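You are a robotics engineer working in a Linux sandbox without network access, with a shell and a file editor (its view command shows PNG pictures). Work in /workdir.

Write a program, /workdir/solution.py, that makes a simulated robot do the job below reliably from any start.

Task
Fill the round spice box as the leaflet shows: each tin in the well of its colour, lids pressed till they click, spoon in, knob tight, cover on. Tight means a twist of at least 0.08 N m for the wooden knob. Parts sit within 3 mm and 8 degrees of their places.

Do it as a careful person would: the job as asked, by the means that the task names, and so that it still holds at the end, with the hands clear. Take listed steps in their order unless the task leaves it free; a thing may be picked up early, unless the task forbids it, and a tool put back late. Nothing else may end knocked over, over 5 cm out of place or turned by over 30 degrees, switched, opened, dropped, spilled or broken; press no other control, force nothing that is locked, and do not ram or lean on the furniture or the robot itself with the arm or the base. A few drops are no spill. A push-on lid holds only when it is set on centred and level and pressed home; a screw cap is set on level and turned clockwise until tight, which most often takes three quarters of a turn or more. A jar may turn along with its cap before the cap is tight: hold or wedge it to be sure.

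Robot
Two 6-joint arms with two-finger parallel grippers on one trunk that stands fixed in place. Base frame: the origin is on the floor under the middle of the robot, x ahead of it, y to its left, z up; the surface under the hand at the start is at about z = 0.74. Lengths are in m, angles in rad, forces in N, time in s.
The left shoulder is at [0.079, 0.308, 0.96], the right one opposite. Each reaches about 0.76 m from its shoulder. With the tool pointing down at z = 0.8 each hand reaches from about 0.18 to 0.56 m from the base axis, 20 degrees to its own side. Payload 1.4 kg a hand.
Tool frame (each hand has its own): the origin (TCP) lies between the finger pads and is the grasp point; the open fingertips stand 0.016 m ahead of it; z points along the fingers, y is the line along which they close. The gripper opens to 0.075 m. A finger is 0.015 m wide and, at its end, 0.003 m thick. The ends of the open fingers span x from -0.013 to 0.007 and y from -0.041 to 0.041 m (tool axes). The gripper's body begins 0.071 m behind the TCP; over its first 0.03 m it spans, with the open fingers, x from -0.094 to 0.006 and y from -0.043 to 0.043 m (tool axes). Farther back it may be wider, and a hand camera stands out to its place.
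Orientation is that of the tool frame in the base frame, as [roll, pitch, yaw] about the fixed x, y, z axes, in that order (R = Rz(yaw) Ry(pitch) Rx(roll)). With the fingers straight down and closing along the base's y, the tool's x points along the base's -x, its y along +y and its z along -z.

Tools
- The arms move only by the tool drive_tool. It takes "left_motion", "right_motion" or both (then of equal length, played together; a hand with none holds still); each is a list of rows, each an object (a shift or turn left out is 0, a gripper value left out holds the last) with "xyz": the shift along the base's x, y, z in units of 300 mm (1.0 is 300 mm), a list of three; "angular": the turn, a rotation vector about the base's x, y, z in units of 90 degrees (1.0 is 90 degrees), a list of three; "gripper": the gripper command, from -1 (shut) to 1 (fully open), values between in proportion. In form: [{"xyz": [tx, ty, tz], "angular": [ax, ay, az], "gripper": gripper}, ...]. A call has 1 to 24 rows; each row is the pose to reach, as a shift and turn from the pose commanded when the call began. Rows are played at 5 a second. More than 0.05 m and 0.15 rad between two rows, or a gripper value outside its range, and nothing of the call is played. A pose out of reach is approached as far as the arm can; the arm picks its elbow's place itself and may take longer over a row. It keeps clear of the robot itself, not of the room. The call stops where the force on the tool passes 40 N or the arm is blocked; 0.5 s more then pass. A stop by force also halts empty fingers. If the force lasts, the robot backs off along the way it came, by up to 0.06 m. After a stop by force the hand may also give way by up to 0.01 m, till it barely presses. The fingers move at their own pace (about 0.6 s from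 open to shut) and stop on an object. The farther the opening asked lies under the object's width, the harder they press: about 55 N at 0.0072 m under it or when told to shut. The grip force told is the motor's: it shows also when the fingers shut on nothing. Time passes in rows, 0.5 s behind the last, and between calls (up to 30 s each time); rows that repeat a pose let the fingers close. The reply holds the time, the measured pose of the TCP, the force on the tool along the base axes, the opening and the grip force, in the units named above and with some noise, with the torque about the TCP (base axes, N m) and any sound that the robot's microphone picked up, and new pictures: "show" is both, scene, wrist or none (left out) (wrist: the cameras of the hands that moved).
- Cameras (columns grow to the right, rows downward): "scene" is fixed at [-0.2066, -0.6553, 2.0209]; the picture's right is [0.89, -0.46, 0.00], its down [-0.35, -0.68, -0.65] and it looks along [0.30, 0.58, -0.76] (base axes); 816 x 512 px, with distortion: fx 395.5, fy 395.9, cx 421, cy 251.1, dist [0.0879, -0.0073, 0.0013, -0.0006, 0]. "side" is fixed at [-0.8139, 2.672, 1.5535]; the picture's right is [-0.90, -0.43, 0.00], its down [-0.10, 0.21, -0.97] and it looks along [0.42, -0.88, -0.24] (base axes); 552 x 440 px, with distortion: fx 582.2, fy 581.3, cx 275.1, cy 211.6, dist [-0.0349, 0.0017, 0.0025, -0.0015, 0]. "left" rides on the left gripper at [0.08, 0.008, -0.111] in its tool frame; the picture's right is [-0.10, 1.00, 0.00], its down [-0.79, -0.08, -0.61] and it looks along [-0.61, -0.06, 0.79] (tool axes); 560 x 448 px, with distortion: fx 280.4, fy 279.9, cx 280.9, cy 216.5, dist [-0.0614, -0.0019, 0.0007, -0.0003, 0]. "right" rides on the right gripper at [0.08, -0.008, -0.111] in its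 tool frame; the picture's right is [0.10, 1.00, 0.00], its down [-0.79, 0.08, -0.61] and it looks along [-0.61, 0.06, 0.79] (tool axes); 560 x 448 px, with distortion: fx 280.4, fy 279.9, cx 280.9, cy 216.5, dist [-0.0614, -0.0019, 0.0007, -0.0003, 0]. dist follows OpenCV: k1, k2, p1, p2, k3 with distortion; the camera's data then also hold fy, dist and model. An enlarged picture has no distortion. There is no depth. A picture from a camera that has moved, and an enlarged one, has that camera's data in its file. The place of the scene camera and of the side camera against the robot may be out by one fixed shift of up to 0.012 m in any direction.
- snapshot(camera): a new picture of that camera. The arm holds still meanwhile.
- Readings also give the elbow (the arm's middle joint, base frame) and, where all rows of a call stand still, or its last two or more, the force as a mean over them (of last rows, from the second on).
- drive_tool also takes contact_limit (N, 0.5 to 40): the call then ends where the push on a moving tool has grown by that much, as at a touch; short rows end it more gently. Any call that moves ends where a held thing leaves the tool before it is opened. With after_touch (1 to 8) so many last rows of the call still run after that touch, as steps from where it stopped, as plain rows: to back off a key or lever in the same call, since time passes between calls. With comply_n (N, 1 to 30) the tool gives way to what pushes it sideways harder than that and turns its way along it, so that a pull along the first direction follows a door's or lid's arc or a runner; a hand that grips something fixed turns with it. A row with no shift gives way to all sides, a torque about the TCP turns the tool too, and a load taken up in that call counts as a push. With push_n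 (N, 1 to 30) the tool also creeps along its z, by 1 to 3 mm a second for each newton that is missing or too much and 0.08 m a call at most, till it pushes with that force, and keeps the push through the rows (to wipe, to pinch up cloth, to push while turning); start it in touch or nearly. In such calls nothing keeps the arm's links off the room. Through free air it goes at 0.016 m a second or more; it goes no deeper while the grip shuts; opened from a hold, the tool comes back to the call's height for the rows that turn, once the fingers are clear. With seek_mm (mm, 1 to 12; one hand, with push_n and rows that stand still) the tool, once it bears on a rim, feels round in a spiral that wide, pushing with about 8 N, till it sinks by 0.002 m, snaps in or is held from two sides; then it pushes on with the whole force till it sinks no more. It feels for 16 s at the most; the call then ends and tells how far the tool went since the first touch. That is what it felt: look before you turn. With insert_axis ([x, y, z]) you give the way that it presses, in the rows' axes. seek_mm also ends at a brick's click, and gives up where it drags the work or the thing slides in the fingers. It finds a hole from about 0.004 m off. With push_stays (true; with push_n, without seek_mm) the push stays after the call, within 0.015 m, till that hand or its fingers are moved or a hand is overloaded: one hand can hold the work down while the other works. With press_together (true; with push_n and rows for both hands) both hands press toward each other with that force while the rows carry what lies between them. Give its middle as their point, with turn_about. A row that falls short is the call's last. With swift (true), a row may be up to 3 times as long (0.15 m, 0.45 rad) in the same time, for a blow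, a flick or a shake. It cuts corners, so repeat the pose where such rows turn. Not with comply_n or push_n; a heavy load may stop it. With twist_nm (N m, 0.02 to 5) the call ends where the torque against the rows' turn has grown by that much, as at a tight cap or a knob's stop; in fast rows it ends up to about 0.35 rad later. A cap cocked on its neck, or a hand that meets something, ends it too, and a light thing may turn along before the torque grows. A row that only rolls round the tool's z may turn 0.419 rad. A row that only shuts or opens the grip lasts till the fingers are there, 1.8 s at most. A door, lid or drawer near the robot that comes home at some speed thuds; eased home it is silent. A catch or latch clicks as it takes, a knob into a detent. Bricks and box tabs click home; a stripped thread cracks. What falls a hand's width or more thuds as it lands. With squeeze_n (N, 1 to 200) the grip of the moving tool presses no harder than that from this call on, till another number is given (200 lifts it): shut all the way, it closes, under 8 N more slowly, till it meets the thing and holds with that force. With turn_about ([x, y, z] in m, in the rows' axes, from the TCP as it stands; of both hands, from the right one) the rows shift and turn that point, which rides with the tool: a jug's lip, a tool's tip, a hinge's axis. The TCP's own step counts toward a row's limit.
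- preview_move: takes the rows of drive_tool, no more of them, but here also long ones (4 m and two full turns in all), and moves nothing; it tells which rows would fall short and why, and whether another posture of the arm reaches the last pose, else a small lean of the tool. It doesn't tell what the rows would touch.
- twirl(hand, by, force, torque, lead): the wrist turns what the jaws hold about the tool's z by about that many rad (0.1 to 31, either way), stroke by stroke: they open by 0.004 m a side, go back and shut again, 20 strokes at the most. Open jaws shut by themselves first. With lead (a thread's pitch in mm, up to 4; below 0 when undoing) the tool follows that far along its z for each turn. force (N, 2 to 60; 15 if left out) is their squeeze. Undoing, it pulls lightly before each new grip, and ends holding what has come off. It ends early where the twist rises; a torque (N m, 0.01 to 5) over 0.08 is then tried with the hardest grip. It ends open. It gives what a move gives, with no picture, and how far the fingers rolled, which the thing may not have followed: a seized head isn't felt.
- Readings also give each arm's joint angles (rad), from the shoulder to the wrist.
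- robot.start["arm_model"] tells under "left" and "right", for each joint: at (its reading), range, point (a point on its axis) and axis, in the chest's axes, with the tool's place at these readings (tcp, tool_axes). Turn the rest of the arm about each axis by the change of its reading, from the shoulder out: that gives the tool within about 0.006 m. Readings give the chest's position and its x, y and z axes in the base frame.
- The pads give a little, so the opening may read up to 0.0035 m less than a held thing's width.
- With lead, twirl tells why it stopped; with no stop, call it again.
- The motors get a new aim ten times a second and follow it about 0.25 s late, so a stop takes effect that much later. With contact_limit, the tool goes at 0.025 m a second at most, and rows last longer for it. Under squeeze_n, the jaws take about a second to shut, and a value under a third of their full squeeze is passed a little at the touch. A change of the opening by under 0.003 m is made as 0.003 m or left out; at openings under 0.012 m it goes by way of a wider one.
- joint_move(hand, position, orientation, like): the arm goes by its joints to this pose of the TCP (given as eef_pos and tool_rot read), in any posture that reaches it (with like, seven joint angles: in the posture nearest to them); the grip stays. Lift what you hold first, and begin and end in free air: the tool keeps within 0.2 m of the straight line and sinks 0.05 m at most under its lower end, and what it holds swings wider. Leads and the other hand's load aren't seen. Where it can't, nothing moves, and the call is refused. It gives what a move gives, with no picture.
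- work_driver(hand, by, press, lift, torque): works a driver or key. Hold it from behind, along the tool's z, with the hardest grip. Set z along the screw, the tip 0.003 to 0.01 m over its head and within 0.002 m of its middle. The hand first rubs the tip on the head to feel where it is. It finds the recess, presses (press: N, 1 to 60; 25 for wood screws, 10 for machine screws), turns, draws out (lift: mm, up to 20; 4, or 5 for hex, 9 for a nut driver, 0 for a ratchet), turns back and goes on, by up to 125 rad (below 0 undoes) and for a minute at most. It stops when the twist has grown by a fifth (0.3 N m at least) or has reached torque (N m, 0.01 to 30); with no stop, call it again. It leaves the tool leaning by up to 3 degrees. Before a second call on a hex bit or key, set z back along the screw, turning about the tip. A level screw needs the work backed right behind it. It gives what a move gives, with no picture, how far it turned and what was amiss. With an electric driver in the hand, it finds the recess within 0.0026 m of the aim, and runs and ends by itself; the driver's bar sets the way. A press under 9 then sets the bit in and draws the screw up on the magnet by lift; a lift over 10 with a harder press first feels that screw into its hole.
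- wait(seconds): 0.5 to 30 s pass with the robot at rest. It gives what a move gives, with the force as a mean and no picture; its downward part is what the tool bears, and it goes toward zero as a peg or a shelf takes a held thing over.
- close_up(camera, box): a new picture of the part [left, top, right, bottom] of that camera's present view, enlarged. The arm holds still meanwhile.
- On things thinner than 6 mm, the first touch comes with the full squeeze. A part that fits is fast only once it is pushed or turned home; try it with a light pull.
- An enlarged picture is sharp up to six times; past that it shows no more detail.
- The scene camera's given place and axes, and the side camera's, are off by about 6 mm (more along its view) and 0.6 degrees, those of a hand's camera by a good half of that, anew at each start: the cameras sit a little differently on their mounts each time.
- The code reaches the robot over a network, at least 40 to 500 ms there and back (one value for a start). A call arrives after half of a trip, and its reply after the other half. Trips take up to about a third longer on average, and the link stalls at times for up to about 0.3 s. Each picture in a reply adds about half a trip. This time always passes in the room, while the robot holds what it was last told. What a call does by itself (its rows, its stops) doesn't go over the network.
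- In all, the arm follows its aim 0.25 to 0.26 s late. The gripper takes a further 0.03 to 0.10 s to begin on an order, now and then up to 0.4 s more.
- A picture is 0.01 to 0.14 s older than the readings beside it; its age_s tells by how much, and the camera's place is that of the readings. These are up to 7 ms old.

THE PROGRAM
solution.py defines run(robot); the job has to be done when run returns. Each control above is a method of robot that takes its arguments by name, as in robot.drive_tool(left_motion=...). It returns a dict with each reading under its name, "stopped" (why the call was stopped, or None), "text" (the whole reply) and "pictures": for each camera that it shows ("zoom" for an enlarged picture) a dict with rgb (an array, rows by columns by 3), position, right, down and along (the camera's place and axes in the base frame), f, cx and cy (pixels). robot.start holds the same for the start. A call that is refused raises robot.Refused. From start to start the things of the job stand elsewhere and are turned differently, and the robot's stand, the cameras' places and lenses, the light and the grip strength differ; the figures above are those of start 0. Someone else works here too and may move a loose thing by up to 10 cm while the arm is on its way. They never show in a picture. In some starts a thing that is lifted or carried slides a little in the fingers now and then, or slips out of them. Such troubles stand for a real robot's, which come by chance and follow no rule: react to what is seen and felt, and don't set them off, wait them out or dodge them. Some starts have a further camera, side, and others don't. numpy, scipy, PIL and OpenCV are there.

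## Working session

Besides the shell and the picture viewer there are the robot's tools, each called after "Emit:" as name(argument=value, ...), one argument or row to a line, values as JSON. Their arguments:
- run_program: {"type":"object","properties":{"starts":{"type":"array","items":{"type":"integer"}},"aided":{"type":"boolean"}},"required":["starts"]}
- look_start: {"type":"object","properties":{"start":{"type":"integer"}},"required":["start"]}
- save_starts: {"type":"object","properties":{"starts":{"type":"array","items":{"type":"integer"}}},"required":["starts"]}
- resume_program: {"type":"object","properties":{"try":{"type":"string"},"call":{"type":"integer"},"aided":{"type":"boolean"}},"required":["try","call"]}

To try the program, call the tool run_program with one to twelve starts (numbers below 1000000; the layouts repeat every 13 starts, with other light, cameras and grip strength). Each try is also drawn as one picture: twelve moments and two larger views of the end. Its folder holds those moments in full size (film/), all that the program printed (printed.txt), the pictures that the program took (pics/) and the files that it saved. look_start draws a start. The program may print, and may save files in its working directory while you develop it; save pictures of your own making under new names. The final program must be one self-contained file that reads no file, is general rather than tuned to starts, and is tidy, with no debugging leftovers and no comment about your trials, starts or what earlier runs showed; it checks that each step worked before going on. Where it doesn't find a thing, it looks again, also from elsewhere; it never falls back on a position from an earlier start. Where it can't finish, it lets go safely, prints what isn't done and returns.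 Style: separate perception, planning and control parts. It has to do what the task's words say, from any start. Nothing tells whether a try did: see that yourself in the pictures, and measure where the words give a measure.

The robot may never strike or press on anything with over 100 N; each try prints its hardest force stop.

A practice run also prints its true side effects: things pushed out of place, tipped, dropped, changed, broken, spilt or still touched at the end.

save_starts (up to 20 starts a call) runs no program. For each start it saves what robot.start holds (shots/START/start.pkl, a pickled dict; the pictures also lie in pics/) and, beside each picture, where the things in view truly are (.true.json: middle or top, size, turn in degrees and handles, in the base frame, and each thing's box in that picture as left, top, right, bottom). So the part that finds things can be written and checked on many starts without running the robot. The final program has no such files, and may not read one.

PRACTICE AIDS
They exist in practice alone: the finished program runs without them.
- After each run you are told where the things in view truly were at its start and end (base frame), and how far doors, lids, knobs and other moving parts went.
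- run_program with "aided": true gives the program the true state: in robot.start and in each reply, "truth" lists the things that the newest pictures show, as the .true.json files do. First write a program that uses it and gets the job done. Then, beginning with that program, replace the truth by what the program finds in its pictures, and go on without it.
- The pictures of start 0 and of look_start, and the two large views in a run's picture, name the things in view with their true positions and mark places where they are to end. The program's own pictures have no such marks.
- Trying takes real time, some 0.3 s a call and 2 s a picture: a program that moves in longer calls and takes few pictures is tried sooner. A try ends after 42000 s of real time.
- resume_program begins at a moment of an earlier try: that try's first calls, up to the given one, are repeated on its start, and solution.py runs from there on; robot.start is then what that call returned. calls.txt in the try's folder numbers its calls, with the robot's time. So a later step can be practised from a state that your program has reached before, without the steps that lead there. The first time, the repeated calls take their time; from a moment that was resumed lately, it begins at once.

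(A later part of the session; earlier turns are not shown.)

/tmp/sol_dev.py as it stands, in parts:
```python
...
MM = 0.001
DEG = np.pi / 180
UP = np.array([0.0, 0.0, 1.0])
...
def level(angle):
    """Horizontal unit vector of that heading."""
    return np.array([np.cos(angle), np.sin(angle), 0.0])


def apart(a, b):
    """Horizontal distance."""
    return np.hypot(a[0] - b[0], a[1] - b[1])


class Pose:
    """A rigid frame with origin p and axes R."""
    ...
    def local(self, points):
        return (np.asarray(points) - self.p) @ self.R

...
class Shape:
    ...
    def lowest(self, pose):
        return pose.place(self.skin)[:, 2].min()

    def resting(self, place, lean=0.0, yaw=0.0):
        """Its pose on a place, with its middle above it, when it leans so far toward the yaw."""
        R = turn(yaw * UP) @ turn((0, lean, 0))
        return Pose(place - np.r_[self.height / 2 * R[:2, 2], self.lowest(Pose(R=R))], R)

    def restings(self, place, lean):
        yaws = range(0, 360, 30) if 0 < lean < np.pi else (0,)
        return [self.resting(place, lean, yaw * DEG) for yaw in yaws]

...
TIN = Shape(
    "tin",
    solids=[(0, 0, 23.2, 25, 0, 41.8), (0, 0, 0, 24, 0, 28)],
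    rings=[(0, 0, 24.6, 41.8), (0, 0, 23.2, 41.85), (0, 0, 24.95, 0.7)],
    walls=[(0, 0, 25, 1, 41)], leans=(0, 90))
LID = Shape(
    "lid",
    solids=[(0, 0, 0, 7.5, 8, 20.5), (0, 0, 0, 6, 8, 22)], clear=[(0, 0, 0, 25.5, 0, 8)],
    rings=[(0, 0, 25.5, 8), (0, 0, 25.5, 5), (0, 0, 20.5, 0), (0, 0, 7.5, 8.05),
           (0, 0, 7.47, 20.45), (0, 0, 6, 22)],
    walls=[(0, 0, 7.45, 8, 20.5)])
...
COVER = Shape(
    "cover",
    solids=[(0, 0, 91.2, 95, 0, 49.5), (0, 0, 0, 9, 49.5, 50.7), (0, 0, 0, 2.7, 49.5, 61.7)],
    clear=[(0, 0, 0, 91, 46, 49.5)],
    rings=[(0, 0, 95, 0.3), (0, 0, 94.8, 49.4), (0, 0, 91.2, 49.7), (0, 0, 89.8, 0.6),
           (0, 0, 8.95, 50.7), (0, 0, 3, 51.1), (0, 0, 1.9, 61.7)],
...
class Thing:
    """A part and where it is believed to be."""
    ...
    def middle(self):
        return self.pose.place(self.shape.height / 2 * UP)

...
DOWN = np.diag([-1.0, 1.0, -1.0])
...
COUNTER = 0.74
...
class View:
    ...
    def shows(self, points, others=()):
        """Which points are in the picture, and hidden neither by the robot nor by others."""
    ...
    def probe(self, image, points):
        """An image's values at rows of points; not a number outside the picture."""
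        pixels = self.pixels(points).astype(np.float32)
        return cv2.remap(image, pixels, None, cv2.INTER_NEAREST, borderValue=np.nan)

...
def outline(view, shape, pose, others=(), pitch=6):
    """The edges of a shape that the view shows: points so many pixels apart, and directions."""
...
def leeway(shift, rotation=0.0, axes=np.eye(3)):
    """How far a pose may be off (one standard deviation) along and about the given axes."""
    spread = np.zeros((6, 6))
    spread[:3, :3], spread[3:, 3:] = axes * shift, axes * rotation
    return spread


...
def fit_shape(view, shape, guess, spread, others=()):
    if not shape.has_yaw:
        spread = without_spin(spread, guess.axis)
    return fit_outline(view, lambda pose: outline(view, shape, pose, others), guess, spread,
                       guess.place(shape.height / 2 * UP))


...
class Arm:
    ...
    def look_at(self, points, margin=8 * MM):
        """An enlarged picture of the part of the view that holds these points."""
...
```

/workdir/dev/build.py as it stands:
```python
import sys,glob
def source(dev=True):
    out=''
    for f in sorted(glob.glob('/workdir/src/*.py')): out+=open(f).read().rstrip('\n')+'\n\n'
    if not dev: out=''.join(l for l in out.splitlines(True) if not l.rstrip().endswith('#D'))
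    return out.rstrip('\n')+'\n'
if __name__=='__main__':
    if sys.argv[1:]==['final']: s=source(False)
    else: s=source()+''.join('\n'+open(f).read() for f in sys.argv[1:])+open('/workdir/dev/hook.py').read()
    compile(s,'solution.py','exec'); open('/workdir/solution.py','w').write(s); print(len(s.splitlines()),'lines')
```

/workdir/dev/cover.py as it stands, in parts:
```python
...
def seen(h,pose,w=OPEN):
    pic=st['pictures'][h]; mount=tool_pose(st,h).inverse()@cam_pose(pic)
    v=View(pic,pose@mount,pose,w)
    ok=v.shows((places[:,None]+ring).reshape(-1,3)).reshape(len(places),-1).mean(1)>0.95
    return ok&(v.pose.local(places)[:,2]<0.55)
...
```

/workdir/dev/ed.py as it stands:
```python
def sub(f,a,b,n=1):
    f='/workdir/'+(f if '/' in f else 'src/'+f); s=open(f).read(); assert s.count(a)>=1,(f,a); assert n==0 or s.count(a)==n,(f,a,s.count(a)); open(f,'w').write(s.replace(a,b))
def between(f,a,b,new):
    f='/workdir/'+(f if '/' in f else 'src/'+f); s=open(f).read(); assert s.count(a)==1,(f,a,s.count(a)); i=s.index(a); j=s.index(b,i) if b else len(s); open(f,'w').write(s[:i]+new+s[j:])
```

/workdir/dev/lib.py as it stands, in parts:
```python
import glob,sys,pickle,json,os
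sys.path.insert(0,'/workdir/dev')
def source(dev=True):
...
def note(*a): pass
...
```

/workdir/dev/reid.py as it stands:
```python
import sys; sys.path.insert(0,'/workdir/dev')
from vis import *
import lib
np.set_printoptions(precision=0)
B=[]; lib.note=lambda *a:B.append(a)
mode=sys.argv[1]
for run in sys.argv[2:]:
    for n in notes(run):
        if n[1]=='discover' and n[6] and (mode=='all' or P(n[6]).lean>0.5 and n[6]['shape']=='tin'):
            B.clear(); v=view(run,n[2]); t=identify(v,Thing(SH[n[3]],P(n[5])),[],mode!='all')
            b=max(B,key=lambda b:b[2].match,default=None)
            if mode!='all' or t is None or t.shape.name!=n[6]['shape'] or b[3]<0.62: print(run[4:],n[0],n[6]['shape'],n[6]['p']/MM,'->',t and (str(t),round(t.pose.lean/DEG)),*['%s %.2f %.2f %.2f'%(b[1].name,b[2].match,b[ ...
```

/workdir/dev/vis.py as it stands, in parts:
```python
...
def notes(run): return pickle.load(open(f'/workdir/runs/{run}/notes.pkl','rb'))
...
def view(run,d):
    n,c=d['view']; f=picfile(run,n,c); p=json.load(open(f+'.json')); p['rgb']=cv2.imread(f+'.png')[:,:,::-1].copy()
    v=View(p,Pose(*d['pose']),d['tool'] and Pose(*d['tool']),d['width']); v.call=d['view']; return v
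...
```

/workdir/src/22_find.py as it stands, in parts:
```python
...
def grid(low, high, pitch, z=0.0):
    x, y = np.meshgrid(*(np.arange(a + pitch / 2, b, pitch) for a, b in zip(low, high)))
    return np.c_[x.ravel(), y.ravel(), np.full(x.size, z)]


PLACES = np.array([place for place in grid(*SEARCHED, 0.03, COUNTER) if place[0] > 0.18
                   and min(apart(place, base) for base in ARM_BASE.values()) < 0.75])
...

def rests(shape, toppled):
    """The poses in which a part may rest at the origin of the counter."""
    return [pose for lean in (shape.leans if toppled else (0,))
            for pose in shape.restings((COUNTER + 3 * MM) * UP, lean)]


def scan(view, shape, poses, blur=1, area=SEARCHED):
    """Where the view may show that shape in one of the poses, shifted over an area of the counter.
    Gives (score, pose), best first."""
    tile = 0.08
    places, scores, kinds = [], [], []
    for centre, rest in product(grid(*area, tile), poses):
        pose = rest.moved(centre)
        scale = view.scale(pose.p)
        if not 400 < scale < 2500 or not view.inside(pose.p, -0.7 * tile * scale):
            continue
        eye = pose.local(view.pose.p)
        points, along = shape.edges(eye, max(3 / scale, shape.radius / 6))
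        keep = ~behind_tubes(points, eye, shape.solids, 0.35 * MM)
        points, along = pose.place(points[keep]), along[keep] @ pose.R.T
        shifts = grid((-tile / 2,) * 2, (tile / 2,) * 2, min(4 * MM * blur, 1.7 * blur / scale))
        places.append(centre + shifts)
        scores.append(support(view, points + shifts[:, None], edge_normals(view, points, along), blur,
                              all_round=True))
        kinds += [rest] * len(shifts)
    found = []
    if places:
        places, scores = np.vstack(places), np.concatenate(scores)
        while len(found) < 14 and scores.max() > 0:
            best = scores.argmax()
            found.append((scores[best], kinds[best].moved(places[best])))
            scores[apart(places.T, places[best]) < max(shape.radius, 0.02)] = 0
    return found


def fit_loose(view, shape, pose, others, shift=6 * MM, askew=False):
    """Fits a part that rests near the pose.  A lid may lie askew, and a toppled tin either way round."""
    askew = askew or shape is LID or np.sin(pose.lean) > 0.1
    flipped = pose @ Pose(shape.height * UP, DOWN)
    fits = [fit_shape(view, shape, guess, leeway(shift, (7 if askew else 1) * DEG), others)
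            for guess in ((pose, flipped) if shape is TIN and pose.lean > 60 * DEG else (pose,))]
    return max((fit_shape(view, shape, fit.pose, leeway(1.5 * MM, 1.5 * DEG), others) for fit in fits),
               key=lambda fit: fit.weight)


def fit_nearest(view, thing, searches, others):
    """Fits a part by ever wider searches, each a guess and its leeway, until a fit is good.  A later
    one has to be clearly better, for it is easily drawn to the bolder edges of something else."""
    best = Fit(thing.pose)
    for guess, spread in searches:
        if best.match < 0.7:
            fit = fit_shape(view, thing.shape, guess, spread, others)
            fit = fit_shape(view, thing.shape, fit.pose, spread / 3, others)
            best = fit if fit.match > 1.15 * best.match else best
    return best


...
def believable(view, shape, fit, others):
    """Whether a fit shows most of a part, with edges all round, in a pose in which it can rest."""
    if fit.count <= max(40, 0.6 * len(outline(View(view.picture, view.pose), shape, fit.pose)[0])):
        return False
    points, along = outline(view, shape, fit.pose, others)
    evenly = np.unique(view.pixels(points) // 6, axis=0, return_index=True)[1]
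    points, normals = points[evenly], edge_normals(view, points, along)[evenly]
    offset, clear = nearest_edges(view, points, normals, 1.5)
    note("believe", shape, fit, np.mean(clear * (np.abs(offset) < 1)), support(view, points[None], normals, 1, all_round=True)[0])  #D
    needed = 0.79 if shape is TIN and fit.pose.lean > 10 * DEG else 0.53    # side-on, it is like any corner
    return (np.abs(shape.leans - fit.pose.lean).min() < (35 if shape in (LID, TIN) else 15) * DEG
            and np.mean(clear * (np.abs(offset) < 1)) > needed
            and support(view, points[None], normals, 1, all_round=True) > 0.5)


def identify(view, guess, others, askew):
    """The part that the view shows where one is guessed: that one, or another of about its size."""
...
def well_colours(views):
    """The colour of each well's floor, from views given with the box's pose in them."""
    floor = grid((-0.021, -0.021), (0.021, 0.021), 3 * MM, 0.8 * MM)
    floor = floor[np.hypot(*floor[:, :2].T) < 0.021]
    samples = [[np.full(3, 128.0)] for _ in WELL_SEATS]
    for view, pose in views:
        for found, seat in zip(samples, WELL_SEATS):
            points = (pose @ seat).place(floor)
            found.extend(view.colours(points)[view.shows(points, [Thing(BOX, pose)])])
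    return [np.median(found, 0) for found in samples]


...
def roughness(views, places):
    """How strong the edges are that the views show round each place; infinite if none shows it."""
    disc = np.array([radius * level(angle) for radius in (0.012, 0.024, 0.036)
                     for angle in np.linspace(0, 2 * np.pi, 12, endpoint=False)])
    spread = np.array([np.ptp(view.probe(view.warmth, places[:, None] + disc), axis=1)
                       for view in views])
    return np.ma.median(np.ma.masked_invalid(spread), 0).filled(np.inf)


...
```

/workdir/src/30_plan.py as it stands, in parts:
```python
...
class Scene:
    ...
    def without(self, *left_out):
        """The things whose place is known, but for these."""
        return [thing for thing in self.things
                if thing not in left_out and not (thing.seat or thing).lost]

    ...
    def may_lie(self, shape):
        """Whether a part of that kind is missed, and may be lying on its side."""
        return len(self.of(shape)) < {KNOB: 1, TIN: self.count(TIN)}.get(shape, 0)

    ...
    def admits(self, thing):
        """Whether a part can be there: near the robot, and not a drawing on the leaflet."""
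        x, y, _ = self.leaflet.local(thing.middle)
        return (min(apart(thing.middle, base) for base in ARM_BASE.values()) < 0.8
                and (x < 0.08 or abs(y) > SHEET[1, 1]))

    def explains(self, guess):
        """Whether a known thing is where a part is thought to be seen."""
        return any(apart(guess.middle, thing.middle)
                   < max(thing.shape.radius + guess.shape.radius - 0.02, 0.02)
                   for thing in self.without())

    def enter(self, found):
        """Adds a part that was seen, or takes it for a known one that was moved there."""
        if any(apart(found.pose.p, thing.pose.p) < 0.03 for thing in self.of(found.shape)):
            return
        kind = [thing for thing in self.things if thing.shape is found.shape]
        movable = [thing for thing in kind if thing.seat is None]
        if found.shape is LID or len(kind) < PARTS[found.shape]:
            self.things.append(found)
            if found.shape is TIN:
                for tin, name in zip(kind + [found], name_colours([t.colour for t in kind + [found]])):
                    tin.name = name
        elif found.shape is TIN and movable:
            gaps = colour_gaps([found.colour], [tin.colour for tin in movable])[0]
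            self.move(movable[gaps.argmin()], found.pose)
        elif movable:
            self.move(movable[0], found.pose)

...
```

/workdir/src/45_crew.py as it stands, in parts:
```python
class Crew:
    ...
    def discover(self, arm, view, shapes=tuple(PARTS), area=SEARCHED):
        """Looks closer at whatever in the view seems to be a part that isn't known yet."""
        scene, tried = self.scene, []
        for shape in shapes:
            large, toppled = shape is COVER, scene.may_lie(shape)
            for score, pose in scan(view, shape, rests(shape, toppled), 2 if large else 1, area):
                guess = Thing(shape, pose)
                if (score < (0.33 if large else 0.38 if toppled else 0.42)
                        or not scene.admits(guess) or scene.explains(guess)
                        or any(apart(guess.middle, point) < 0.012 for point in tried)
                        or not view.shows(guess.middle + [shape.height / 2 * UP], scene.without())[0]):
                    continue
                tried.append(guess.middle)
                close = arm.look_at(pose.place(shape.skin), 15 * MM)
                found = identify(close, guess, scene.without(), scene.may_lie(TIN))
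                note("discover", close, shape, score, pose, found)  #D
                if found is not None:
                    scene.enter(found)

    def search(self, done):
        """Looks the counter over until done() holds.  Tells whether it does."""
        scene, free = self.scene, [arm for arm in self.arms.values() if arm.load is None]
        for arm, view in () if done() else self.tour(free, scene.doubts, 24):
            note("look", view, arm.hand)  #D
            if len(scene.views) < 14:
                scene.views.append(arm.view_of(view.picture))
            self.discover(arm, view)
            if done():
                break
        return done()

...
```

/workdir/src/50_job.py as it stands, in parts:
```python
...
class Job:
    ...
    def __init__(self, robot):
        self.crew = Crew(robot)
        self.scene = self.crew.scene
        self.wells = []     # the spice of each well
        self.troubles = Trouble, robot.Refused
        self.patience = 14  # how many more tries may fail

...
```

```bash
cd /workdir && cat > /tmp/e1.py <<'EOF'
import sys; sys.path.insert(0,'/workdir/dev')
from ed import *
f='src/22_find.py'
between(f,'def rests(shape, toppled):','def scan(','''def rests(shape, fallen):
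    """The poses in which a part may rest at the origin of the counter: upright, or else fallen over.
    A fallen tin may also stand on something."""
    place = (COUNTER + 3 * MM) * UP
    if not fallen:
        return [shape.resting(place)]
    return ([pose for lean in shape.leans[1:] for pose in shape.restings(place, lean)]
            + [shape.resting(place + 36 * MM * UP)] * (shape is TIN))


''')
between(f,'def fit_loose(','def fit_nearest(','''def right_way_round(view, pose, others):
    """The pose of a lying tin, turned end for end if need be: its base is plain and its mouth is not.
    None if the view shows neither."""
    eye, flipped = pose.local(view.pose.p) - TIN.height / 2 * UP, pose @ Pose(TIN.height * UP, DOWN)
    facing, averted = (pose, flipped) if eye[2] > 0 else (flipped, pose)
    end = facing.place(disc(20 * MM, MM, TIN.height))
    shown = view.shows(end, others)
    if abs(eye[2]) < 0.35 * np.linalg.norm(eye) or shown.mean() < 0.7:
        return None
    slopes = np.sqrt(view.probe(np.hypot(*view.slopes), end[None, shown]))
    return facing if np.percentile(slopes, 95) > 3.8 * view.grain else averted


def fit_loose(view, shape, pose, others, shift=6 * MM, askew=False):
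    """Fits a part that rests near the pose.  A lid may lie askew, and a toppled tin either way round."""
    askew = askew or shape is LID or np.sin(pose.lean) > 0.1
    pose = fit_shape(view, shape, pose, leeway(shift, (7 if askew else 1) * DEG), others).pose
    if shape is TIN and pose.lean > 60 * DEG:
        pose = right_way_round(view, pose, others) or pose
    return fit_shape(view, shape, pose, leeway(1.5 * MM, 1.5 * DEG), others)


''')
sub(f,'''PLACES = np.array(''','''def disc(radius, pitch, z):
    points = grid((-radius, -radius), (radius, radius), pitch, z)
    return points[np.hypot(*points[:, :2].T) < radius]


PLACES = np.array(''')
sub(f,'''    floor = grid((-0.021, -0.021), (0.021, 0.021), 3 * MM, 0.8 * MM)
    floor = floor[np.hypot(*floor[:, :2].T) < 0.021]
''','''    floor = disc(21 * MM, 3 * MM, 0.8 * MM)
''')
sub(f,'''    disc = np.array([radius * level(angle) for radius in (0.012, 0.024, 0.036)
                     for angle in np.linspace(0, 2 * np.pi, 12, endpoint=False)])
    spread = np.array([np.ptp(view.probe(view.warmth, places[:, None] + disc), axis=1)''','''    rings = np.array([radius * level(angle) for radius in (0.012, 0.024, 0.036)
                      for angle in np.linspace(0, 2 * np.pi, 12, endpoint=False)])
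    spread = np.array([np.ptp(view.probe(view.warmth, places[:, None] + rings), axis=1)''')
sub(f,'''        return False
    points, along = outline(view, shape, fit.pose, others)
''','''        return False
    if shape is TIN and fit.pose.lean > 60 * DEG and right_way_round(view, fit.pose, others) is None:
        return False
    points, along = outline(view, shape, fit.pose, others)
''')
sub(f,'''needed = 0.79 if''','''needed = 0.72 if''')
sub(f,'''< (35 if shape in (LID, TIN) else 15) * DEG''','''< {TIN: 45, LID: 35}.get(shape, 15) * DEG''')
f='src/30_plan.py'
between(f,'    def explains(','        kind = [thing','''    def explains(self, guess):
        """Whether a known thing is where a part is thought to be seen."""
        foot = guess.shape.lowest(guess.pose)
        return any(apart(guess.middle, thing.middle) < max(thing.shape.radius + guess.shape.radius - 0.02, 0.02)
                   and foot < thing.middle[2] + 5 * MM for thing in self.without())

    def enter(self, found):
        """Adds a part that was seen, or takes it for a known one that was moved there."""
''')
f='src/45_crew.py'
between(f,'        scene, tried = self.scene, []','    def search(','''        scene, tried = self.scene, {False: [], True: []}
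        for shape, fallen in product(shapes, tried):
            if fallen and not scene.may_lie(shape):
                continue
            for score, pose in scan(view, shape, rests(shape, fallen), 2 if shape is COVER else 1, area):
                guess = Thing(shape, pose)
                if (score < (0.33 if shape is COVER else 0.38 if scene.may_lie(shape) else 0.42)
                        or not scene.admits(guess) or scene.explains(guess)
                        or any(apart(guess.middle, point) < 0.012 for point in tried[fallen])
                        or not view.shows(guess.middle + [shape.height / 2 * UP], scene.without())[0]):
                    continue
                tried[fallen].append(guess.middle)
                close = arm.look_at(pose.place(shape.skin), 15 * MM)
                found = identify(close, guess, scene.without(), scene.may_lie(TIN))
                note("discover", close, shape, score, pose, found)  #D
                if found is not None and not scene.explains(found):
                    scene.enter(found)
                if fallen and not scene.may_lie(shape):
                    break

''')
EOF
cat dev/ed.py; cat dev/lib.py; python /tmp/e1.py && python dev/build.py && git -C /workdir status 2>/dev/null | head -2; grep -n "def scan" -B14 src/22_find.py | head -30; grep -n "def explains" -A14 src/30_plan.py
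```

```text
def sub(f,a,b,n=1):
    f='/workdir/'+(f if '/' in f else 'src/'+f); s=open(f).read(); assert s.count(a)>=1,(f,a); assert n==0 or s.count(a)==n,(f,a,s.count(a)); open(f,'w').write(s.replace(a,b))
def between(f,a,b,new):
    f='/workdir/'+(f if '/' in f else 'src/'+f); s=open(f).read(); assert s.count(a)==1,(f,a,s.count(a)); i=s.index(a); j=s.index(b,i) if b else len(s); open(f,'w').write(s[:i]+new+s[j:])
import glob,sys,pickle,json,os
sys.path.insert(0,'/workdir/dev')
def source(dev=True):
    out=''
    for f in sorted(glob.glob('/workdir/src/*.py')): out+=open(f).read().rstrip('\n')+'\n\n'
    if not dev: out=''.join(l for l in out.splitlines(True) if not l.rstrip().endswith('#D'))
    return out.rstrip('\n')+'\n'
def note(*a): pass
open('/tmp/sol_dev.py','w').write(source())
exec(compile(source(),'/tmp/sol_dev.py','exec'))
from mont import mont
np.set_printoptions(precision=2,suppress=True,linewidth=200)
2270 lines
26-    shown = view.shows((PLACES[:, None] + part).reshape(-1, 3)).reshape(len(PLACES), -1).all(1)
27-    return shown * np.interp(np.linalg.norm(PLACES - view.pose.p, axis=1), (0.4, 0.7), (0.75, 0))
28-
29-
30-def rests(shape, fallen):
31-    """The poses in which a part may rest at the origin of the counter: upright, or else fallen over.
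32-    A fallen tin may also stand on something."""
33-    place = (COUNTER + 3 * MM) * UP
34-    if not fallen:
35-        return [shape.resting(place)]
36-    return ([pose for lean in shape.leans[1:] for pose in shape.restings(place, lean)]
37-            + [shape.resting(place + 36 * MM * UP)] * (shape is TIN))
38-
39-
40:def scan(view, shape, poses, blur=1, area=SEARCHED):
65:    def explains(self, guess):
66-        """Whether a known thing is where a part is thought to be seen."""
67-        foot = guess.shape.lowest(guess.pose)
68-        return any(apart(guess.middle, thing.middle) < max(thing.shape.radius + guess.shape.radius - 0.02, 0.02)
69-                   and foot < thing.middle[2] + 5 * MM for thing in self.without())
70-
71-    def enter(self, found):
72-        """Adds a part that was seen, or takes it for a known one that was moved there."""
73-        kind = [thing for thing in self.things if thing.shape is found.shape]
74-        movable = [thing for thing in kind if thing.seat is None]
75-        if found.shape is LID or len(kind) < PARTS[found.shape]:
76-            self.things.append(found)
77-            if found.shape is TIN:
78-                for tin, name in zip(kind + [found], name_colours([t.colour for t in kind + [found]])):
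79-                    tin.name = name
```

```bash
cd /workdir && python - <<'EOF'
import sys; sys.path.insert(0,'/workdir/dev')
from ed import *
sub('30_plan.py','foot < thing.middle[2] + 5 * MM','foot < thing.pose.p[2] + 25 * MM')
EOF
timeout 550 python dev/reid.py lying 030_start1 030_start2 030_start4 030_start12 031_start4 031_start5 031_start19 031_start2 | cut -c1-190 | tail -40
```

```text
start4 676 tin [ 281. -323.  768.] -> None
start4 714 tin [477. 492. 769.] -> None
start4 720 tin [692. -55. 766.] -> None
start4 723 tin [692. -37. 764.] -> None
start4 730 tin [ 396. -449.  772.] -> None
start4 732 tin [674. -59. 769.] -> None
start4 740 tin [ 138. -592.  760.] -> None
start4 742 tin [ 340. -456.  767.] -> None
start4 743 tin [ 268. -382.  770.] -> None
start4 766 tin [232. 781. 760.] -> None
start4 774 tin [657. 143. 769.] -> None
start4 778 tin [163. -94. 786.] -> None
start4 779 tin [ 159. -185.  787.] -> None
start4 780 tin [ 161. -128.  770.] -> None
start4 782 tin [660.  59. 773.] -> None
start4 796 tin [ 392. -454.  764.] -> None
start4 799 tin [699. -54. 761.] -> None
start4 818 tin [372. 490. 773.] -> None
start4 822 tin [674.  42. 769.] -> None
start4 830 tin [131. 607. 769.] -> None tin 0.82 0.61 0.73
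start4 831 tin [185. 447. 761.] -> None tin 0.70 0.62 0.74
start4 832 tin [541. 168. 765.] -> ('tin', 21) tin 0.94 0.94 1.13
start4 834 tin [181. 339. 768.] -> None
start4 841 tin [651. 149. 772.] -> None
start4 843 tin [676. 257. 765.] -> None
start4 855 tin [536. 179. 762.] -> ('tin', 20) tin 0.92 0.92 1.24
start4 858 tin [638. 252. 766.] -> None
start12 128 tin [622. 120. 772.] -> None
start12 314 tin [641.  99. 769.] -> None
start4 739 tin [533. 201. 768.] -> ('tin', 91) tin 0.90 0.88 1.11
start4 801 tin [174. 392. 770.] -> None tin 0.67 0.60 0.56
start5 97 tin [866. 281. 784.] -> None
start5 106 tin [471. 292. 764.] -> None
start5 352 tin [146. 473. 739.] -> None
start5 359 tin [350. 330. 768.] -> None
start5 444 tin [143. 395. 765.] -> None
start5 448 tin [144. 348. 770.] -> None
start5 475 tin [344. 331. 769.] -> None
start19 119 tin [513. 196. 767.] -> ('tin', 1) tin 0.75 0.75 1.02
start2 433 tin [628. 188. 766.] -> ('tin', 90) tin 0.97 0.96 1.30
```

```bash
cd /workdir && sed -i 's/self.patience = 14 /self.patience = 20 /' src/50_job.py && python dev/build.py && df -h /workdir | tail -1 && du -sh runs
```

```text
2270 lines
/dev/vda        252G  5.0G   77G   7% /
3.5G	runs
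```

Emit:
run_program(
  starts=[143,144,145,146,147,148,149,152],
)

```text
start 143: the program ran to its end; ended at 1111 s after 529 calls; force stops 0; side effects: none; picture: runs/032_start143/film.png
truly, at the start (base frame, m): round spice box middle [0.454, -0.008, 0.755], turned -90.0 degrees; turmeric tin middle [0.458, 0.417, 0.765], turned -90.0 degrees; chili tin middle [0.293, 0.616, 0.761], turned -34.0 degrees; salt tin middle [0.438, 0.545, 0.761], turned 90.0 degrees; mint tin middle [0.264, -0.065, 0.761], turned -48.0 degrees; cumin tin middle [0.636, 0.578, 0.761], turned 43.0 degrees; mustard tin middle [0.458, 0.335, 0.765], turned -90.0 degrees; coriander tin middle [0.63, 0.299, 0.761], turned 61.0 degrees; spice spoon middle [0.439, -0.38, 0.777], turned -90.0 degrees; glazed box cover middle [0.479, -0.245, 0.779], turned -90.0 degrees; clear lid middle [0.557, 0.422, 0.755], turned -6.0 degrees; clear lid middle [0.381, 0.143, 0.751], turned 83.0 degrees; clear lid middle [0.381, 0.252, 0.755], turned 54.0 degrees; clear lid middle [0.539, 0.273, 0.755], turned 6.0 degrees; clear lid middle [0.286, 0.241, 0.755], turned -2.0 degrees; clear lid middle [0.37, -0.533, 0.751], turned 69.0 degrees
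truly, at the end (base frame, m): round spice box middle [0.455, -0.008, 0.755], turned -90.0 degrees; turmeric tin middle [0.455, -0.007, 0.767], turned -151.0 degrees; chili tin middle [0.454, -0.066, 0.767], turned 175.0 degrees; salt tin middle [0.504, -0.038, 0.767], turned 10.0 degrees; mint tin middle [0.505, 0.02, 0.767], turned -79.0 degrees; cumin tin middle [0.455, 0.05, 0.767], turned -47.0 degrees; mustard tin middle [0.404, 0.021, 0.767], turned -90.0 degrees; coriander tin middle [0.404, -0.037, 0.767], turned 29.0 degrees; spice spoon middle [0.378, -0.008, 0.775], turned -91.0 degrees; glazed box cover middle [0.454, -0.008, 0.793], turned -179.0 degrees; clear lid middle [0.404, 0.021, 0.794], turned -57.0 degrees; clear lid middle [0.455, -0.007, 0.794], turned 72.0 degrees; clear lid middle [0.505, 0.02, 0.794], turned 36.0 degrees; clear lid middle [0.504, -0.038, 0.794], turned -33.0 degrees; clear lid middle [0.455, 0.05, 0.794], turned 10.0 degrees; clear lid middle [0.404, -0.037, 0.794], turned 150.0 degrees
The spice box is filled and covered.
calls 529 real s 1340 cpu 138

start 144: the program ran to its end; ended at 1064 s after 541 calls; force stops 0; side effects: none; picture: runs/032_start144/film.png
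truly, at the start (base frame, m): round spice box middle [0.391, -0.058, 0.755], turned -95.0 degrees; turmeric tin middle [0.408, 0.367, 0.765], turned -90.0 degrees; chili tin middle [0.564, 0.211, 0.761], turned 37.0 degrees; salt tin middle [0.31, 0.52, 0.761], turned -6.0 degrees; mint tin middle [0.565, 0.317, 0.761], turned 80.0 degrees; cumin tin middle [0.486, 0.285, 0.765], turned -90.0 degrees; mustard tin middle [0.408, 0.285, 0.765], turned -90.0 degrees; coriander tin middle [0.336, 0.19, 0.765], turned -101.0 degrees; spice spoon middle [0.389, -0.43, 0.777], turned -90.0 degrees; glazed box cover middle [0.429, -0.295, 0.779], turned -90.0 degrees; clear lid middle [0.327, 0.378, 0.755], turned -173.0 degrees; clear lid middle [0.181, 0.298, 0.753], turned 114.0 degrees; clear lid middle [0.238, 0.085, 0.751], turned 5.0 degrees; clear lid middle [0.558, 0.482, 0.751], turned 74.0 degrees; clear lid middle [0.24, 0.182, 0.755], turned 155.0 degrees; clear lid middle [0.26, -0.366, 0.759], turned 12.0 degrees
truly, at the end (base frame, m): round spice box middle [0.391, -0.059, 0.755], turned -95.0 degrees; turmeric tin middle [0.391, -0.059, 0.767], turned -148.0 degrees; chili tin middle [0.387, -0.117, 0.767], turned -32.0 degrees; salt tin middle [0.44, -0.092, 0.767], turned -99.0 degrees; mint tin middle [0.444, -0.034, 0.767], turned 64.0 degrees; cumin tin middle [0.395, -0.001, 0.767], turned -154.0 degrees; mustard tin middle [0.344, -0.026, 0.767], turned -91.0 degrees; coriander tin middle [0.338, -0.083, 0.767], turned 128.0 degrees; spice spoon middle [0.315, -0.053, 0.775], turned -95.0 degrees; glazed box cover middle [0.391, -0.059, 0.793], turned -172.0 degrees; clear lid middle [0.387, -0.117, 0.794], turned 110.0 degrees; clear lid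 middle [0.395, -0.001, 0.794], turned 158.0 degrees; clear lid middle [0.391, -0.059, 0.794], turned 39.0 degrees; clear lid middle [0.338, -0.083, 0.794], turned -2.0 degrees; clear lid middle [0.444, -0.034, 0.794], turned 111.0 degrees; clear lid middle [0.44, -0.092, 0.794], turned 61.0 degrees
Trouble: the chili is not where it was.
The spice box is filled and covered.
calls 541 real s 1339 cpu 185

start 145: the program ran to its end; ended at 1513 s after 667 calls; force stops 0; side effects: none; picture: runs/032_start145/film.png
truly, at the start (base frame, m): round spice box middle [0.531, -0.094, 0.755], turned -113.0 degrees; turmeric tin middle [0.558, 0.317, 0.765], turned -90.0 degrees; chili tin middle [0.473, 0.249, 0.765], turned 98.0 degrees; salt tin middle [0.601, 0.397, 0.761], turned -24.0 degrees; mint tin middle [0.558, 0.153, 0.765], turned -90.0 degrees; cumin tin middle [0.434, 0.463, 0.761], turned 145.0 degrees; mustard tin middle [0.558, 0.235, 0.765], turned -90.0 degrees; coriander tin middle [0.638, 0.177, 0.765], turned 22.0 degrees; spice spoon middle [0.539, -0.48, 0.777], turned -90.0 degrees; glazed box cover middle [0.579, -0.345, 0.779], turned -90.0 degrees; clear lid middle [0.387, 0.335, 0.755], turned -67.0 degrees; clear lid middle [0.352, -0.124, 0.751], turned -84.0 degrees; clear lid middle [0.351, -0.015, 0.751], turned 26.0 degrees; clear lid middle [0.331, 0.199, 0.753], turned -167.0 degrees; clear lid middle [0.482, 0.158, 0.755], turned 109.0 degrees; clear lid middle [0.364, -0.337, 0.759], turned 130.0 degrees
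truly, at the end (base frame, m): round spice box middle [0.531, -0.094, 0.755], turned -113.0 degrees; turmeric tin middle [0.531, -0.094, 0.767], turned -133.0 degrees; chili tin middle [0.508, -0.148, 0.767], turned 66.0 degrees; salt tin middle [0.566, -0.141, 0.767], turned -18.0 degrees; mint tin middle [0.588, -0.088, 0.767], turned -123.0 degrees; cumin tin middle [0.553, -0.041, 0.767], turned 52.0 degrees; mustard tin middle [0.496, -0.048, 0.767], turned -101.0 degrees; coriander tin middle [0.473, -0.102, 0.767], turned -21.0 degrees; spice spoon middle [0.461, -0.065, 0.775], turned -113.0 degrees; glazed box cover middle [0.531, -0.095, 0.793], turned -81.0 degrees; clear lid middle [0.473, -0.102, 0.794], turned -119.0 degrees; clear lid middle [0.531, -0.094, 0.794], turned -85.0 degrees; clear lid middle [0.588, -0.088, 0.794], turned 4.0 degrees; clear lid middle [0.508, -0.148, 0.794], turned 149.0 degrees; clear lid middle [0.566, -0.141, 0.794], turned 76.0 degrees; clear lid middle [0.553, -0.041, 0.794], turned 167.0 degrees
Trouble: the left arm stopped: stopped in row 8 (left hand): the held thing left the tool; the commanded pose is now the measured one.
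Trouble: the left arm stopped: stopped in row 5 (left hand): the held thing left the tool; the commanded pose is now the measured one.
Trouble: the left arm stopped: stopped in row 10 (left hand): the held thing left the tool; the commanded pose is now the measured one.
The spice box is filled and covered.
calls 667 real s 1737 cpu 200

start 146: the program ran to its end; ended at 1043 s after 554 calls; force stops 0; side effects: none; picture: runs/032_start146/film.png
truly, at the start (base frame, m): round spice box middle [0.448, -0.088, 0.755], turned -97.0 degrees; turmeric tin middle [0.458, 0.267, 0.765], turned -90.0 degrees; chili tin middle [0.649, 0.243, 0.761], turned 134.0 degrees; salt tin middle [0.522, 0.27, 0.765], turned -177.0 degrees; mint tin middle [0.382, 0.377, 0.761], turned 137.0 degrees; cumin tin middle [0.536, 0.185, 0.765], turned -90.0 degrees; mustard tin middle [0.458, 0.185, 0.765], turned -90.0 degrees; coriander tin middle [0.554, 0.109, 0.765], turned 9.0 degrees; spice spoon middle [0.443, -0.528, 0.777], turned -89.0 degrees; glazed box cover middle [0.481, -0.393, 0.779], turned -89.0 degrees; clear lid middle [0.382, 0.226, 0.755], turned -86.0 degrees; clear lid middle [0.229, 0.284, 0.751], turned -87.0 degrees; clear lid middle [0.511, 0.408, 0.751], turned -138.0 degrees; clear lid middle [0.258, -0.086, 0.751], turned -25.0 degrees; clear lid middle [0.257, 0.015, 0.751], turned -176.0 degrees; clear lid middle [0.259, -0.323, 0.759], turned -33.0 degrees
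truly, at the end (base frame, m): round spice box middle [0.448, -0.088, 0.755], turned -97.0 degrees; turmeric tin middle [0.448, -0.089, 0.767], turned -139.0 degrees; chili tin middle [0.441, -0.146, 0.767], turned 107.0 degrees; salt tin middle [0.494, -0.123, 0.767], turned 126.0 degrees; mint tin middle [0.501, -0.066, 0.767], turned 101.0 degrees; cumin tin middle [0.454, -0.03, 0.767], turned -147.0 degrees; mustard tin middle [0.401, -0.054, 0.767], turned -76.0 degrees; coriander tin middle [0.394, -0.111, 0.767], turned -7.0 degrees; spice spoon middle [0.373, -0.08, 0.775], turned -97.0 degrees; glazed box cover middle [0.447, -0.088, 0.793], turned -171.0 degrees; clear lid middle [0.454, -0.03, 0.794], turned -112.0 degrees; clear lid middle [0.441, -0.146, 0.794], turned -168.0 degrees; clear lid middle [0.394, -0.111, 0.794], turned 164.0 degrees; clear lid middle [0.448, -0.089, 0.794], turned -63.0 degrees; clear lid middle [0.501, -0.066, 0.794], turned 136.0 degrees; clear lid middle [0.494, -0.123, 0.794], turned -58.0 degrees
The spice box is filled and covered.
calls 554 real s 1286 cpu 140

start 147: the program ran to its end; ended at 978 s after 514 calls; force stops 0; side effects: none; picture: runs/032_start147/film.png
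truly, at the start (base frame, m): round spice box middle [0.435, 0.022, 0.755], turned -87.0 degrees; turmeric tin middle [0.455, 0.409, 0.765], turned -87.0 degrees; chili tin middle [0.447, 0.248, 0.765], turned 167.0 degrees; salt tin middle [0.373, 0.335, 0.765], turned -103.0 degrees; mint tin middle [0.551, 0.265, 0.765], turned -96.0 degrees; cumin tin middle [0.537, 0.331, 0.765], turned -87.0 degrees; mustard tin middle [0.459, 0.327, 0.765], turned -87.0 degrees; coriander tin middle [0.407, 0.56, 0.761], turned 117.0 degrees; spice spoon middle [0.432, -0.364, 0.777], turned -91.0 degrees; glazed box cover middle [0.474, -0.229, 0.779], turned -91.0 degrees; clear lid middle [0.63, 0.46, 0.751], turned 1.0 degrees; clear lid middle [0.271, -0.015, 0.751], turned 24.0 degrees; clear lid middle [0.543, 0.4, 0.755], turned -73.0 degrees; clear lid middle [0.232, 0.323, 0.753], turned 29.0 degrees; clear lid middle [0.281, 0.094, 0.751], turned 75.0 degrees; clear lid middle [0.265, -0.16, 0.759], turned 179.0 degrees
truly, at the end (base frame, m): round spice box middle [0.435, 0.022, 0.755], turned -87.0 degrees; turmeric tin middle [0.435, 0.022, 0.767], turned -138.0 degrees; chili tin middle [0.438, -0.036, 0.767], turned 68.0 degrees; salt tin middle [0.487, -0.004, 0.767], turned -150.0 degrees; mint tin middle [0.483, 0.054, 0.767], turned -89.0 degrees; cumin tin middle [0.433, 0.08, 0.767], turned -147.0 degrees; mustard tin middle [0.384, 0.049, 0.767], turned -86.0 degrees; coriander tin middle [0.386, -0.009, 0.767], turned -69.0 degrees; spice spoon middle [0.359, 0.018, 0.775], turned -87.0 degrees; glazed box cover middle [0.434, 0.022, 0.793], turned -174.0 degrees; clear lid middle [0.384, 0.049, 0.794], turned -49.0 degrees; clear lid middle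 [0.435, 0.022, 0.794], turned 4.0 degrees; clear lid middle [0.438, -0.036, 0.794], turned -123.0 degrees; clear lid middle [0.433, 0.08, 0.794], turned 59.0 degrees; clear lid middle [0.483, 0.054, 0.794], turned 97.0 degrees; clear lid middle [0.487, -0.004, 0.794], turned 139.0 degrees
The spice box is filled and covered.
calls 514 real s 1228 cpu 120

start 148: the program ran to its end; ended at 1402 s after 752 calls; force stops 0; side effects: none; picture: runs/032_start148/film.png
truly, at the start (base frame, m): round spice box middle [0.465, 0.037, 0.755], turned -113.0 degrees; turmeric tin middle [0.455, 0.4, 0.765], turned -88.0 degrees; chili tin middle [0.377, 0.396, 0.765], turned -88.0 degrees; salt tin middle [0.498, 0.509, 0.761], turned 126.0 degrees; mint tin middle [0.386, 0.225, 0.765], turned -2.0 degrees; cumin tin middle [0.537, 0.321, 0.765], turned -88.0 degrees; mustard tin middle [0.459, 0.318, 0.765], turned -88.0 degrees; coriander tin middle [0.235, 0.182, 0.761], turned -67.0 degrees; spice spoon middle [0.429, -0.36, 0.777], turned -86.0 degrees; glazed box cover middle [0.46, -0.223, 0.779], turned -86.0 degrees; clear lid middle [0.588, 0.474, 0.753], turned 11.0 degrees; clear lid middle [0.412, 0.565, 0.751], turned -142.0 degrees; clear lid middle [0.3, 0.529, 0.751], turned 143.0 degrees; clear lid middle [0.303, 0.311, 0.755], turned -88.0 degrees; clear lid middle [0.473, 0.237, 0.755], turned -34.0 degrees; clear lid middle [0.261, 0.053, 0.751], turned -148.0 degrees
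truly, at the end (base frame, m): round spice box middle [0.465, 0.037, 0.755], turned -113.0 degrees; turmeric tin middle [0.464, 0.038, 0.767], turned -132.0 degrees; chili tin middle [0.442, -0.017, 0.767], turned -70.0 degrees; salt tin middle [0.5, -0.008, 0.767], turned 21.0 degrees; mint tin middle [0.522, 0.045, 0.767], turned -24.0 degrees; cumin tin middle [0.487, 0.091, 0.767], turned -170.0 degrees; mustard tin middle [0.429, 0.083, 0.767], turned -113.0 degrees; coriander tin middle [0.407, 0.029, 0.767], turned -85.0 degrees; spice spoon middle [0.301, 0.05, 0.745], turned 96.0 degrees; glazed box cover middle [0.46, -0.223, 0.779], turned -86.0 degrees; clear lid middle [0.487, 0.091, 0.794], turned -35.0 degrees; clear lid middle [0.429, 0.083, 0.794], turned 143.0 degrees; clear lid middle [0.442, -0.017, 0.794], turned 53.0 degrees; clear lid middle [0.5, -0.008, 0.794], turned -169.0 degrees; clear lid middle [0.464, 0.038, 0.794], turned -57.0 degrees; clear lid middle [0.522, 0.045, 0.794], turned -107.0 degrees
Trouble: the right arm stopped: out of reach.
Trouble: no room for the right hand with the spoon.
Trouble: the spoon is not where it was.
Trouble: the spoon is not to be seen.
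Trouble: the spoon is not to be seen.
Trouble: the spoon is not to be seen.
Trouble: the spoon is not to be seen.
Trouble: the spoon is not to be seen.
Not done: the spoon, the knob, the cover.
calls 752 real s 1622 cpu 356

start 149: the program ran to its end; ended at 1201 s after 554 calls; force stops 0; side effects: none; picture: runs/032_start149/film.png
truly, at the start (base frame, m): round spice box middle [0.449, -0.032, 0.755], turned -87.0 degrees; turmeric tin middle [0.458, 0.317, 0.765], turned -90.0 degrees; chili tin middle [0.224, 0.165, 0.761], turned -82.0 degrees; salt tin middle [0.555, 0.271, 0.765], turned -140.0 degrees; mint tin middle [0.252, -0.099, 0.761], turned -31.0 degrees; cumin tin middle [0.558, 0.475, 0.761], turned -137.0 degrees; mustard tin middle [0.458, 0.235, 0.765], turned -90.0 degrees; coriander tin middle [0.536, 0.153, 0.765], turned -90.0 degrees; spice spoon middle [0.424, -0.494, 0.777], turned -87.0 degrees; glazed box cover middle [0.456, -0.357, 0.779], turned -87.0 degrees; clear lid middle [0.38, 0.235, 0.755], turned -90.0 degrees; clear lid middle [0.345, 0.156, 0.755], turned -169.0 degrees; clear lid middle [0.411, 0.388, 0.753], turned 110.0 degrees; clear lid middle [0.302, 0.235, 0.755], turned -90.0 degrees; clear lid middle [0.294, 0.048, 0.751], turned 45.0 degrees; clear lid middle [0.289, -0.412, 0.759], turned 0.0 degrees
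truly, at the end (base frame, m): round spice box middle [0.449, -0.032, 0.755], turned -87.0 degrees; turmeric tin middle [0.448, -0.032, 0.767], turned -132.0 degrees; chili tin middle [0.452, -0.089, 0.767], turned -81.0 degrees; salt tin middle [0.5, -0.058, 0.767], turned 168.0 degrees; mint tin middle [0.497, 0.0, 0.767], turned -70.0 degrees; cumin tin middle [0.446, 0.027, 0.767], turned 155.0 degrees; mustard tin middle [0.396, -0.005, 0.767], turned -77.0 degrees; coriander tin middle [0.4, -0.063, 0.767], turned -120.0 degrees; spice spoon middle [0.374, -0.036, 0.775], turned -88.0 degrees; glazed box cover middle [0.448, -0.032, 0.793], turned -149.0 degrees; clear lid middle [0.446, 0.027, 0.794], turned -115.0 degrees; clear lid middle [0.5, -0.058, 0.794], turned 165.0 degrees; clear lid middle [0.4, -0.063, 0.794], turned 40.0 degrees; clear lid middle [0.452, -0.089, 0.794], turned -79.0 degrees; clear lid middle [0.448, -0.032, 0.794], turned 23.0 degrees; clear lid middle [0.396, -0.005, 0.794], turned 71.0 degrees
Trouble: the right arm stopped: out of reach.
Trouble while recovering: it found no way there; nothing moved.
The spice box is filled and covered.
calls 553 real s 1404 cpu 141

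start 152: the program ran to its end; ended at 1020 s after 561 calls; force stops 0; side effects: none; picture: runs/032_start152/film.png
truly, at the start (base frame, m): round spice box middle [0.482, 0.093, 0.755], turned -93.0 degrees; turmeric tin middle [0.508, 0.467, 0.765], turned -90.0 degrees; chili tin middle [0.654, 0.575, 0.761], turned -132.0 degrees; salt tin middle [0.58, 0.414, 0.765], turned -113.0 degrees; mint tin middle [0.421, 0.471, 0.765], turned -8.0 degrees; cumin tin middle [0.736, 0.34, 0.761], turned -4.0 degrees; mustard tin middle [0.508, 0.385, 0.765], turned -90.0 degrees; coriander tin middle [0.6, 0.284, 0.765], turned 27.0 degrees; spice spoon middle [0.489, -0.33, 0.777], turned -90.0 degrees; glazed box cover middle [0.483, -0.156, 0.779], turned 170.0 degrees; clear lid middle [0.393, 0.315, 0.755], turned -18.0 degrees; clear lid middle [0.509, 0.295, 0.755], turned 116.0 degrees; clear lid middle [0.504, 0.58, 0.751], turned 12.0 degrees; clear lid middle [0.352, 0.385, 0.755], turned -90.0 degrees; clear lid middle [0.33, 0.224, 0.751], turned -76.0 degrees; clear lid middle [0.305, -0.233, 0.759], turned 24.0 degrees
truly, at the end (base frame, m): round spice box middle [0.483, 0.093, 0.755], turned -93.0 degrees; turmeric tin middle [0.482, 0.093, 0.767], turned -132.0 degrees; chili tin middle [0.48, 0.035, 0.767], turned 101.0 degrees; salt tin middle [0.531, 0.062, 0.767], turned -174.0 degrees; mint tin middle [0.534, 0.12, 0.767], turned -52.0 degrees; cumin tin middle [0.485, 0.151, 0.767], turned -42.0 degrees; mustard tin middle [0.434, 0.124, 0.767], turned -102.0 degrees; coriander tin middle [0.432, 0.066, 0.767], turned -3.0 degrees; spice spoon middle [0.408, 0.097, 0.775], turned -94.0 degrees; glazed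 box cover middle [0.484, 0.093, 0.793], turned 70.0 degrees; clear lid middle [0.485, 0.151, 0.794], turned -38.0 degrees; clear lid middle [0.531, 0.062, 0.794], turned 94.0 degrees; clear lid middle [0.432, 0.066, 0.794], turned -47.0 degrees; clear lid middle [0.48, 0.035, 0.794], turned -140.0 degrees; clear lid middle [0.534, 0.12, 0.794], turned -87.0 degrees; clear lid middle [0.434, 0.124, 0.794], turned 74.0 degrees
The spice box is filled and covered.
calls 561 real s 1328 cpu 134
```

```bash
cd /workdir && python - <<'EOF'
import sys; sys.path.insert(0,'/workdir/dev')
from vis import *
for run in ('032_start148','032_start149'):
    N=notes(run)
    for n in N:
        if n[1]=='stopped':
            print(run,n[0],[l for l in n[4].split('\n') if 'reach' in l or 'joint' in l])
        if n[1]=='trouble': print(n[0],n[2])
EOF
cat dev/log.py | head -50
```

```text
032_start148 392 ['left_joint angles: [-0.792, -0.033, 0.0, 1.843, 1.276, 1.525, 0.052]', 'right_joint angles: [0.927, 1.262, 0.0, 0.45, 1.501, 1.763, -0.134]', 'right hand out of reach, approached as far as the arm can: row 13 (row 13: joint 4 at its end (1 is at the shoulder); short by 0.005 m and 0.035 rad)', "right joints allow a turn about the tool's z of: [2.269, -1.92]"]
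392 the right arm stopped: out of reach
395 no room for the right hand with the spoon
407 the spoon is not where it was
473 the spoon is not to be seen
540 the spoon is not to be seen
604 the spoon is not to be seen
678 the spoon is not to be seen
749 the spoon is not to be seen
032_start149 177 ['left_joint angles: [-0.815, -0.017, 0.0, 1.864, 1.393, 1.541, 0.04]', 'right_joint angles: [1.246, 0.925, 0.0, 1.161, 0.789, 1.506, -0.346]', "right hand out of reach, approached as far as the arm can: row 11 (row 11: the arm would meet the robot's body; short by 0.009 m and 0.017 rad)", "right joints allow a turn about the tool's z of: [2.443, 0.0]"]
177 the right arm stopped: out of reach
177 it found no way there; nothing moved
import sys; sys.path.insert(0,'/workdir/dev')
from vis import *
np.set_printoptions(precision=1,suppress=True,linewidth=220)
def f2(a): return np.array2string(np.array(a),precision=2,suppress_small=True,max_line_width=200)
def show(run,lo=0,hi=99999,tags=None):
    for n in notes(run):
        if not lo<=n[0]<=hi or (tags and n[1] not in tags): continue
        c,t,*a=n
        if t=='call':
            if tags: print(c,a[0],'t',a[2].get('time_s'),[l for l in a[2]['text'].split('\n') if not l.startswith(('left','right','chest','time'))])
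        elif t in('look','calibrate'): pass
        elif t=='follow':
            if tags: print(c,t,a[0][0],f2(a[1]),a[2].astype(int),a[4])
        elif t=='discover':
            if tags or a[4] is None: print(c,t,a[1],'%.2f'%a[2],a[3]['p']/MM,a[4] and a[4]['shape'])
        elif t=='scene':
            if tags: print(c,[(x['name'] or x['shape'],*(x['p']/MM).round().astype(int).tolist()) for x in a[0]])
        elif t=='plan': print(c,t,a[0]['name'] or a[0]['shape'],a[0]['p']/MM,a[1],'%.0f'%a[2],a[3] and a[3]['p']/MM)
        elif t in('inspect','held','base','seated'):
            d=a[2]['p']-a[1]['p']; print(c,t,a[1]['name'] or a[1]['shape'],'m %.2f n %d'%(a[2]['match'],a[2]['count']),'d',d/MM,'lean',turn_between(UP,a[2]['R'][:,2])[:2]/DEG)
        elif t=='gripped': print(c,t,a[0],'w %.1f'%(a[1]/MM),'pinch at',(P(a[2]).place(PINCH)-a[3]['p'])/MM,'q',(inverse(a[0],P(a[2]))/DEG).round())
        elif t=='knob': print(c,t,'%.2f %.2f'%(a[1]['match'],a[2]['match']),a[3])
        elif t=='jog': print(c,t,f2(a[1]),'->',f2(a[2]))
        elif t=='stopped': print(c,t,*a[:2])
        else: print(c,t,*a)
if __name__=='__main__':
    a=sys.argv; show(a[1],int(a[2]) if a[2:] else 0,int(a[3]) if a[3:] else 99999,a[4].split(',') if a[4:] else None)
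```

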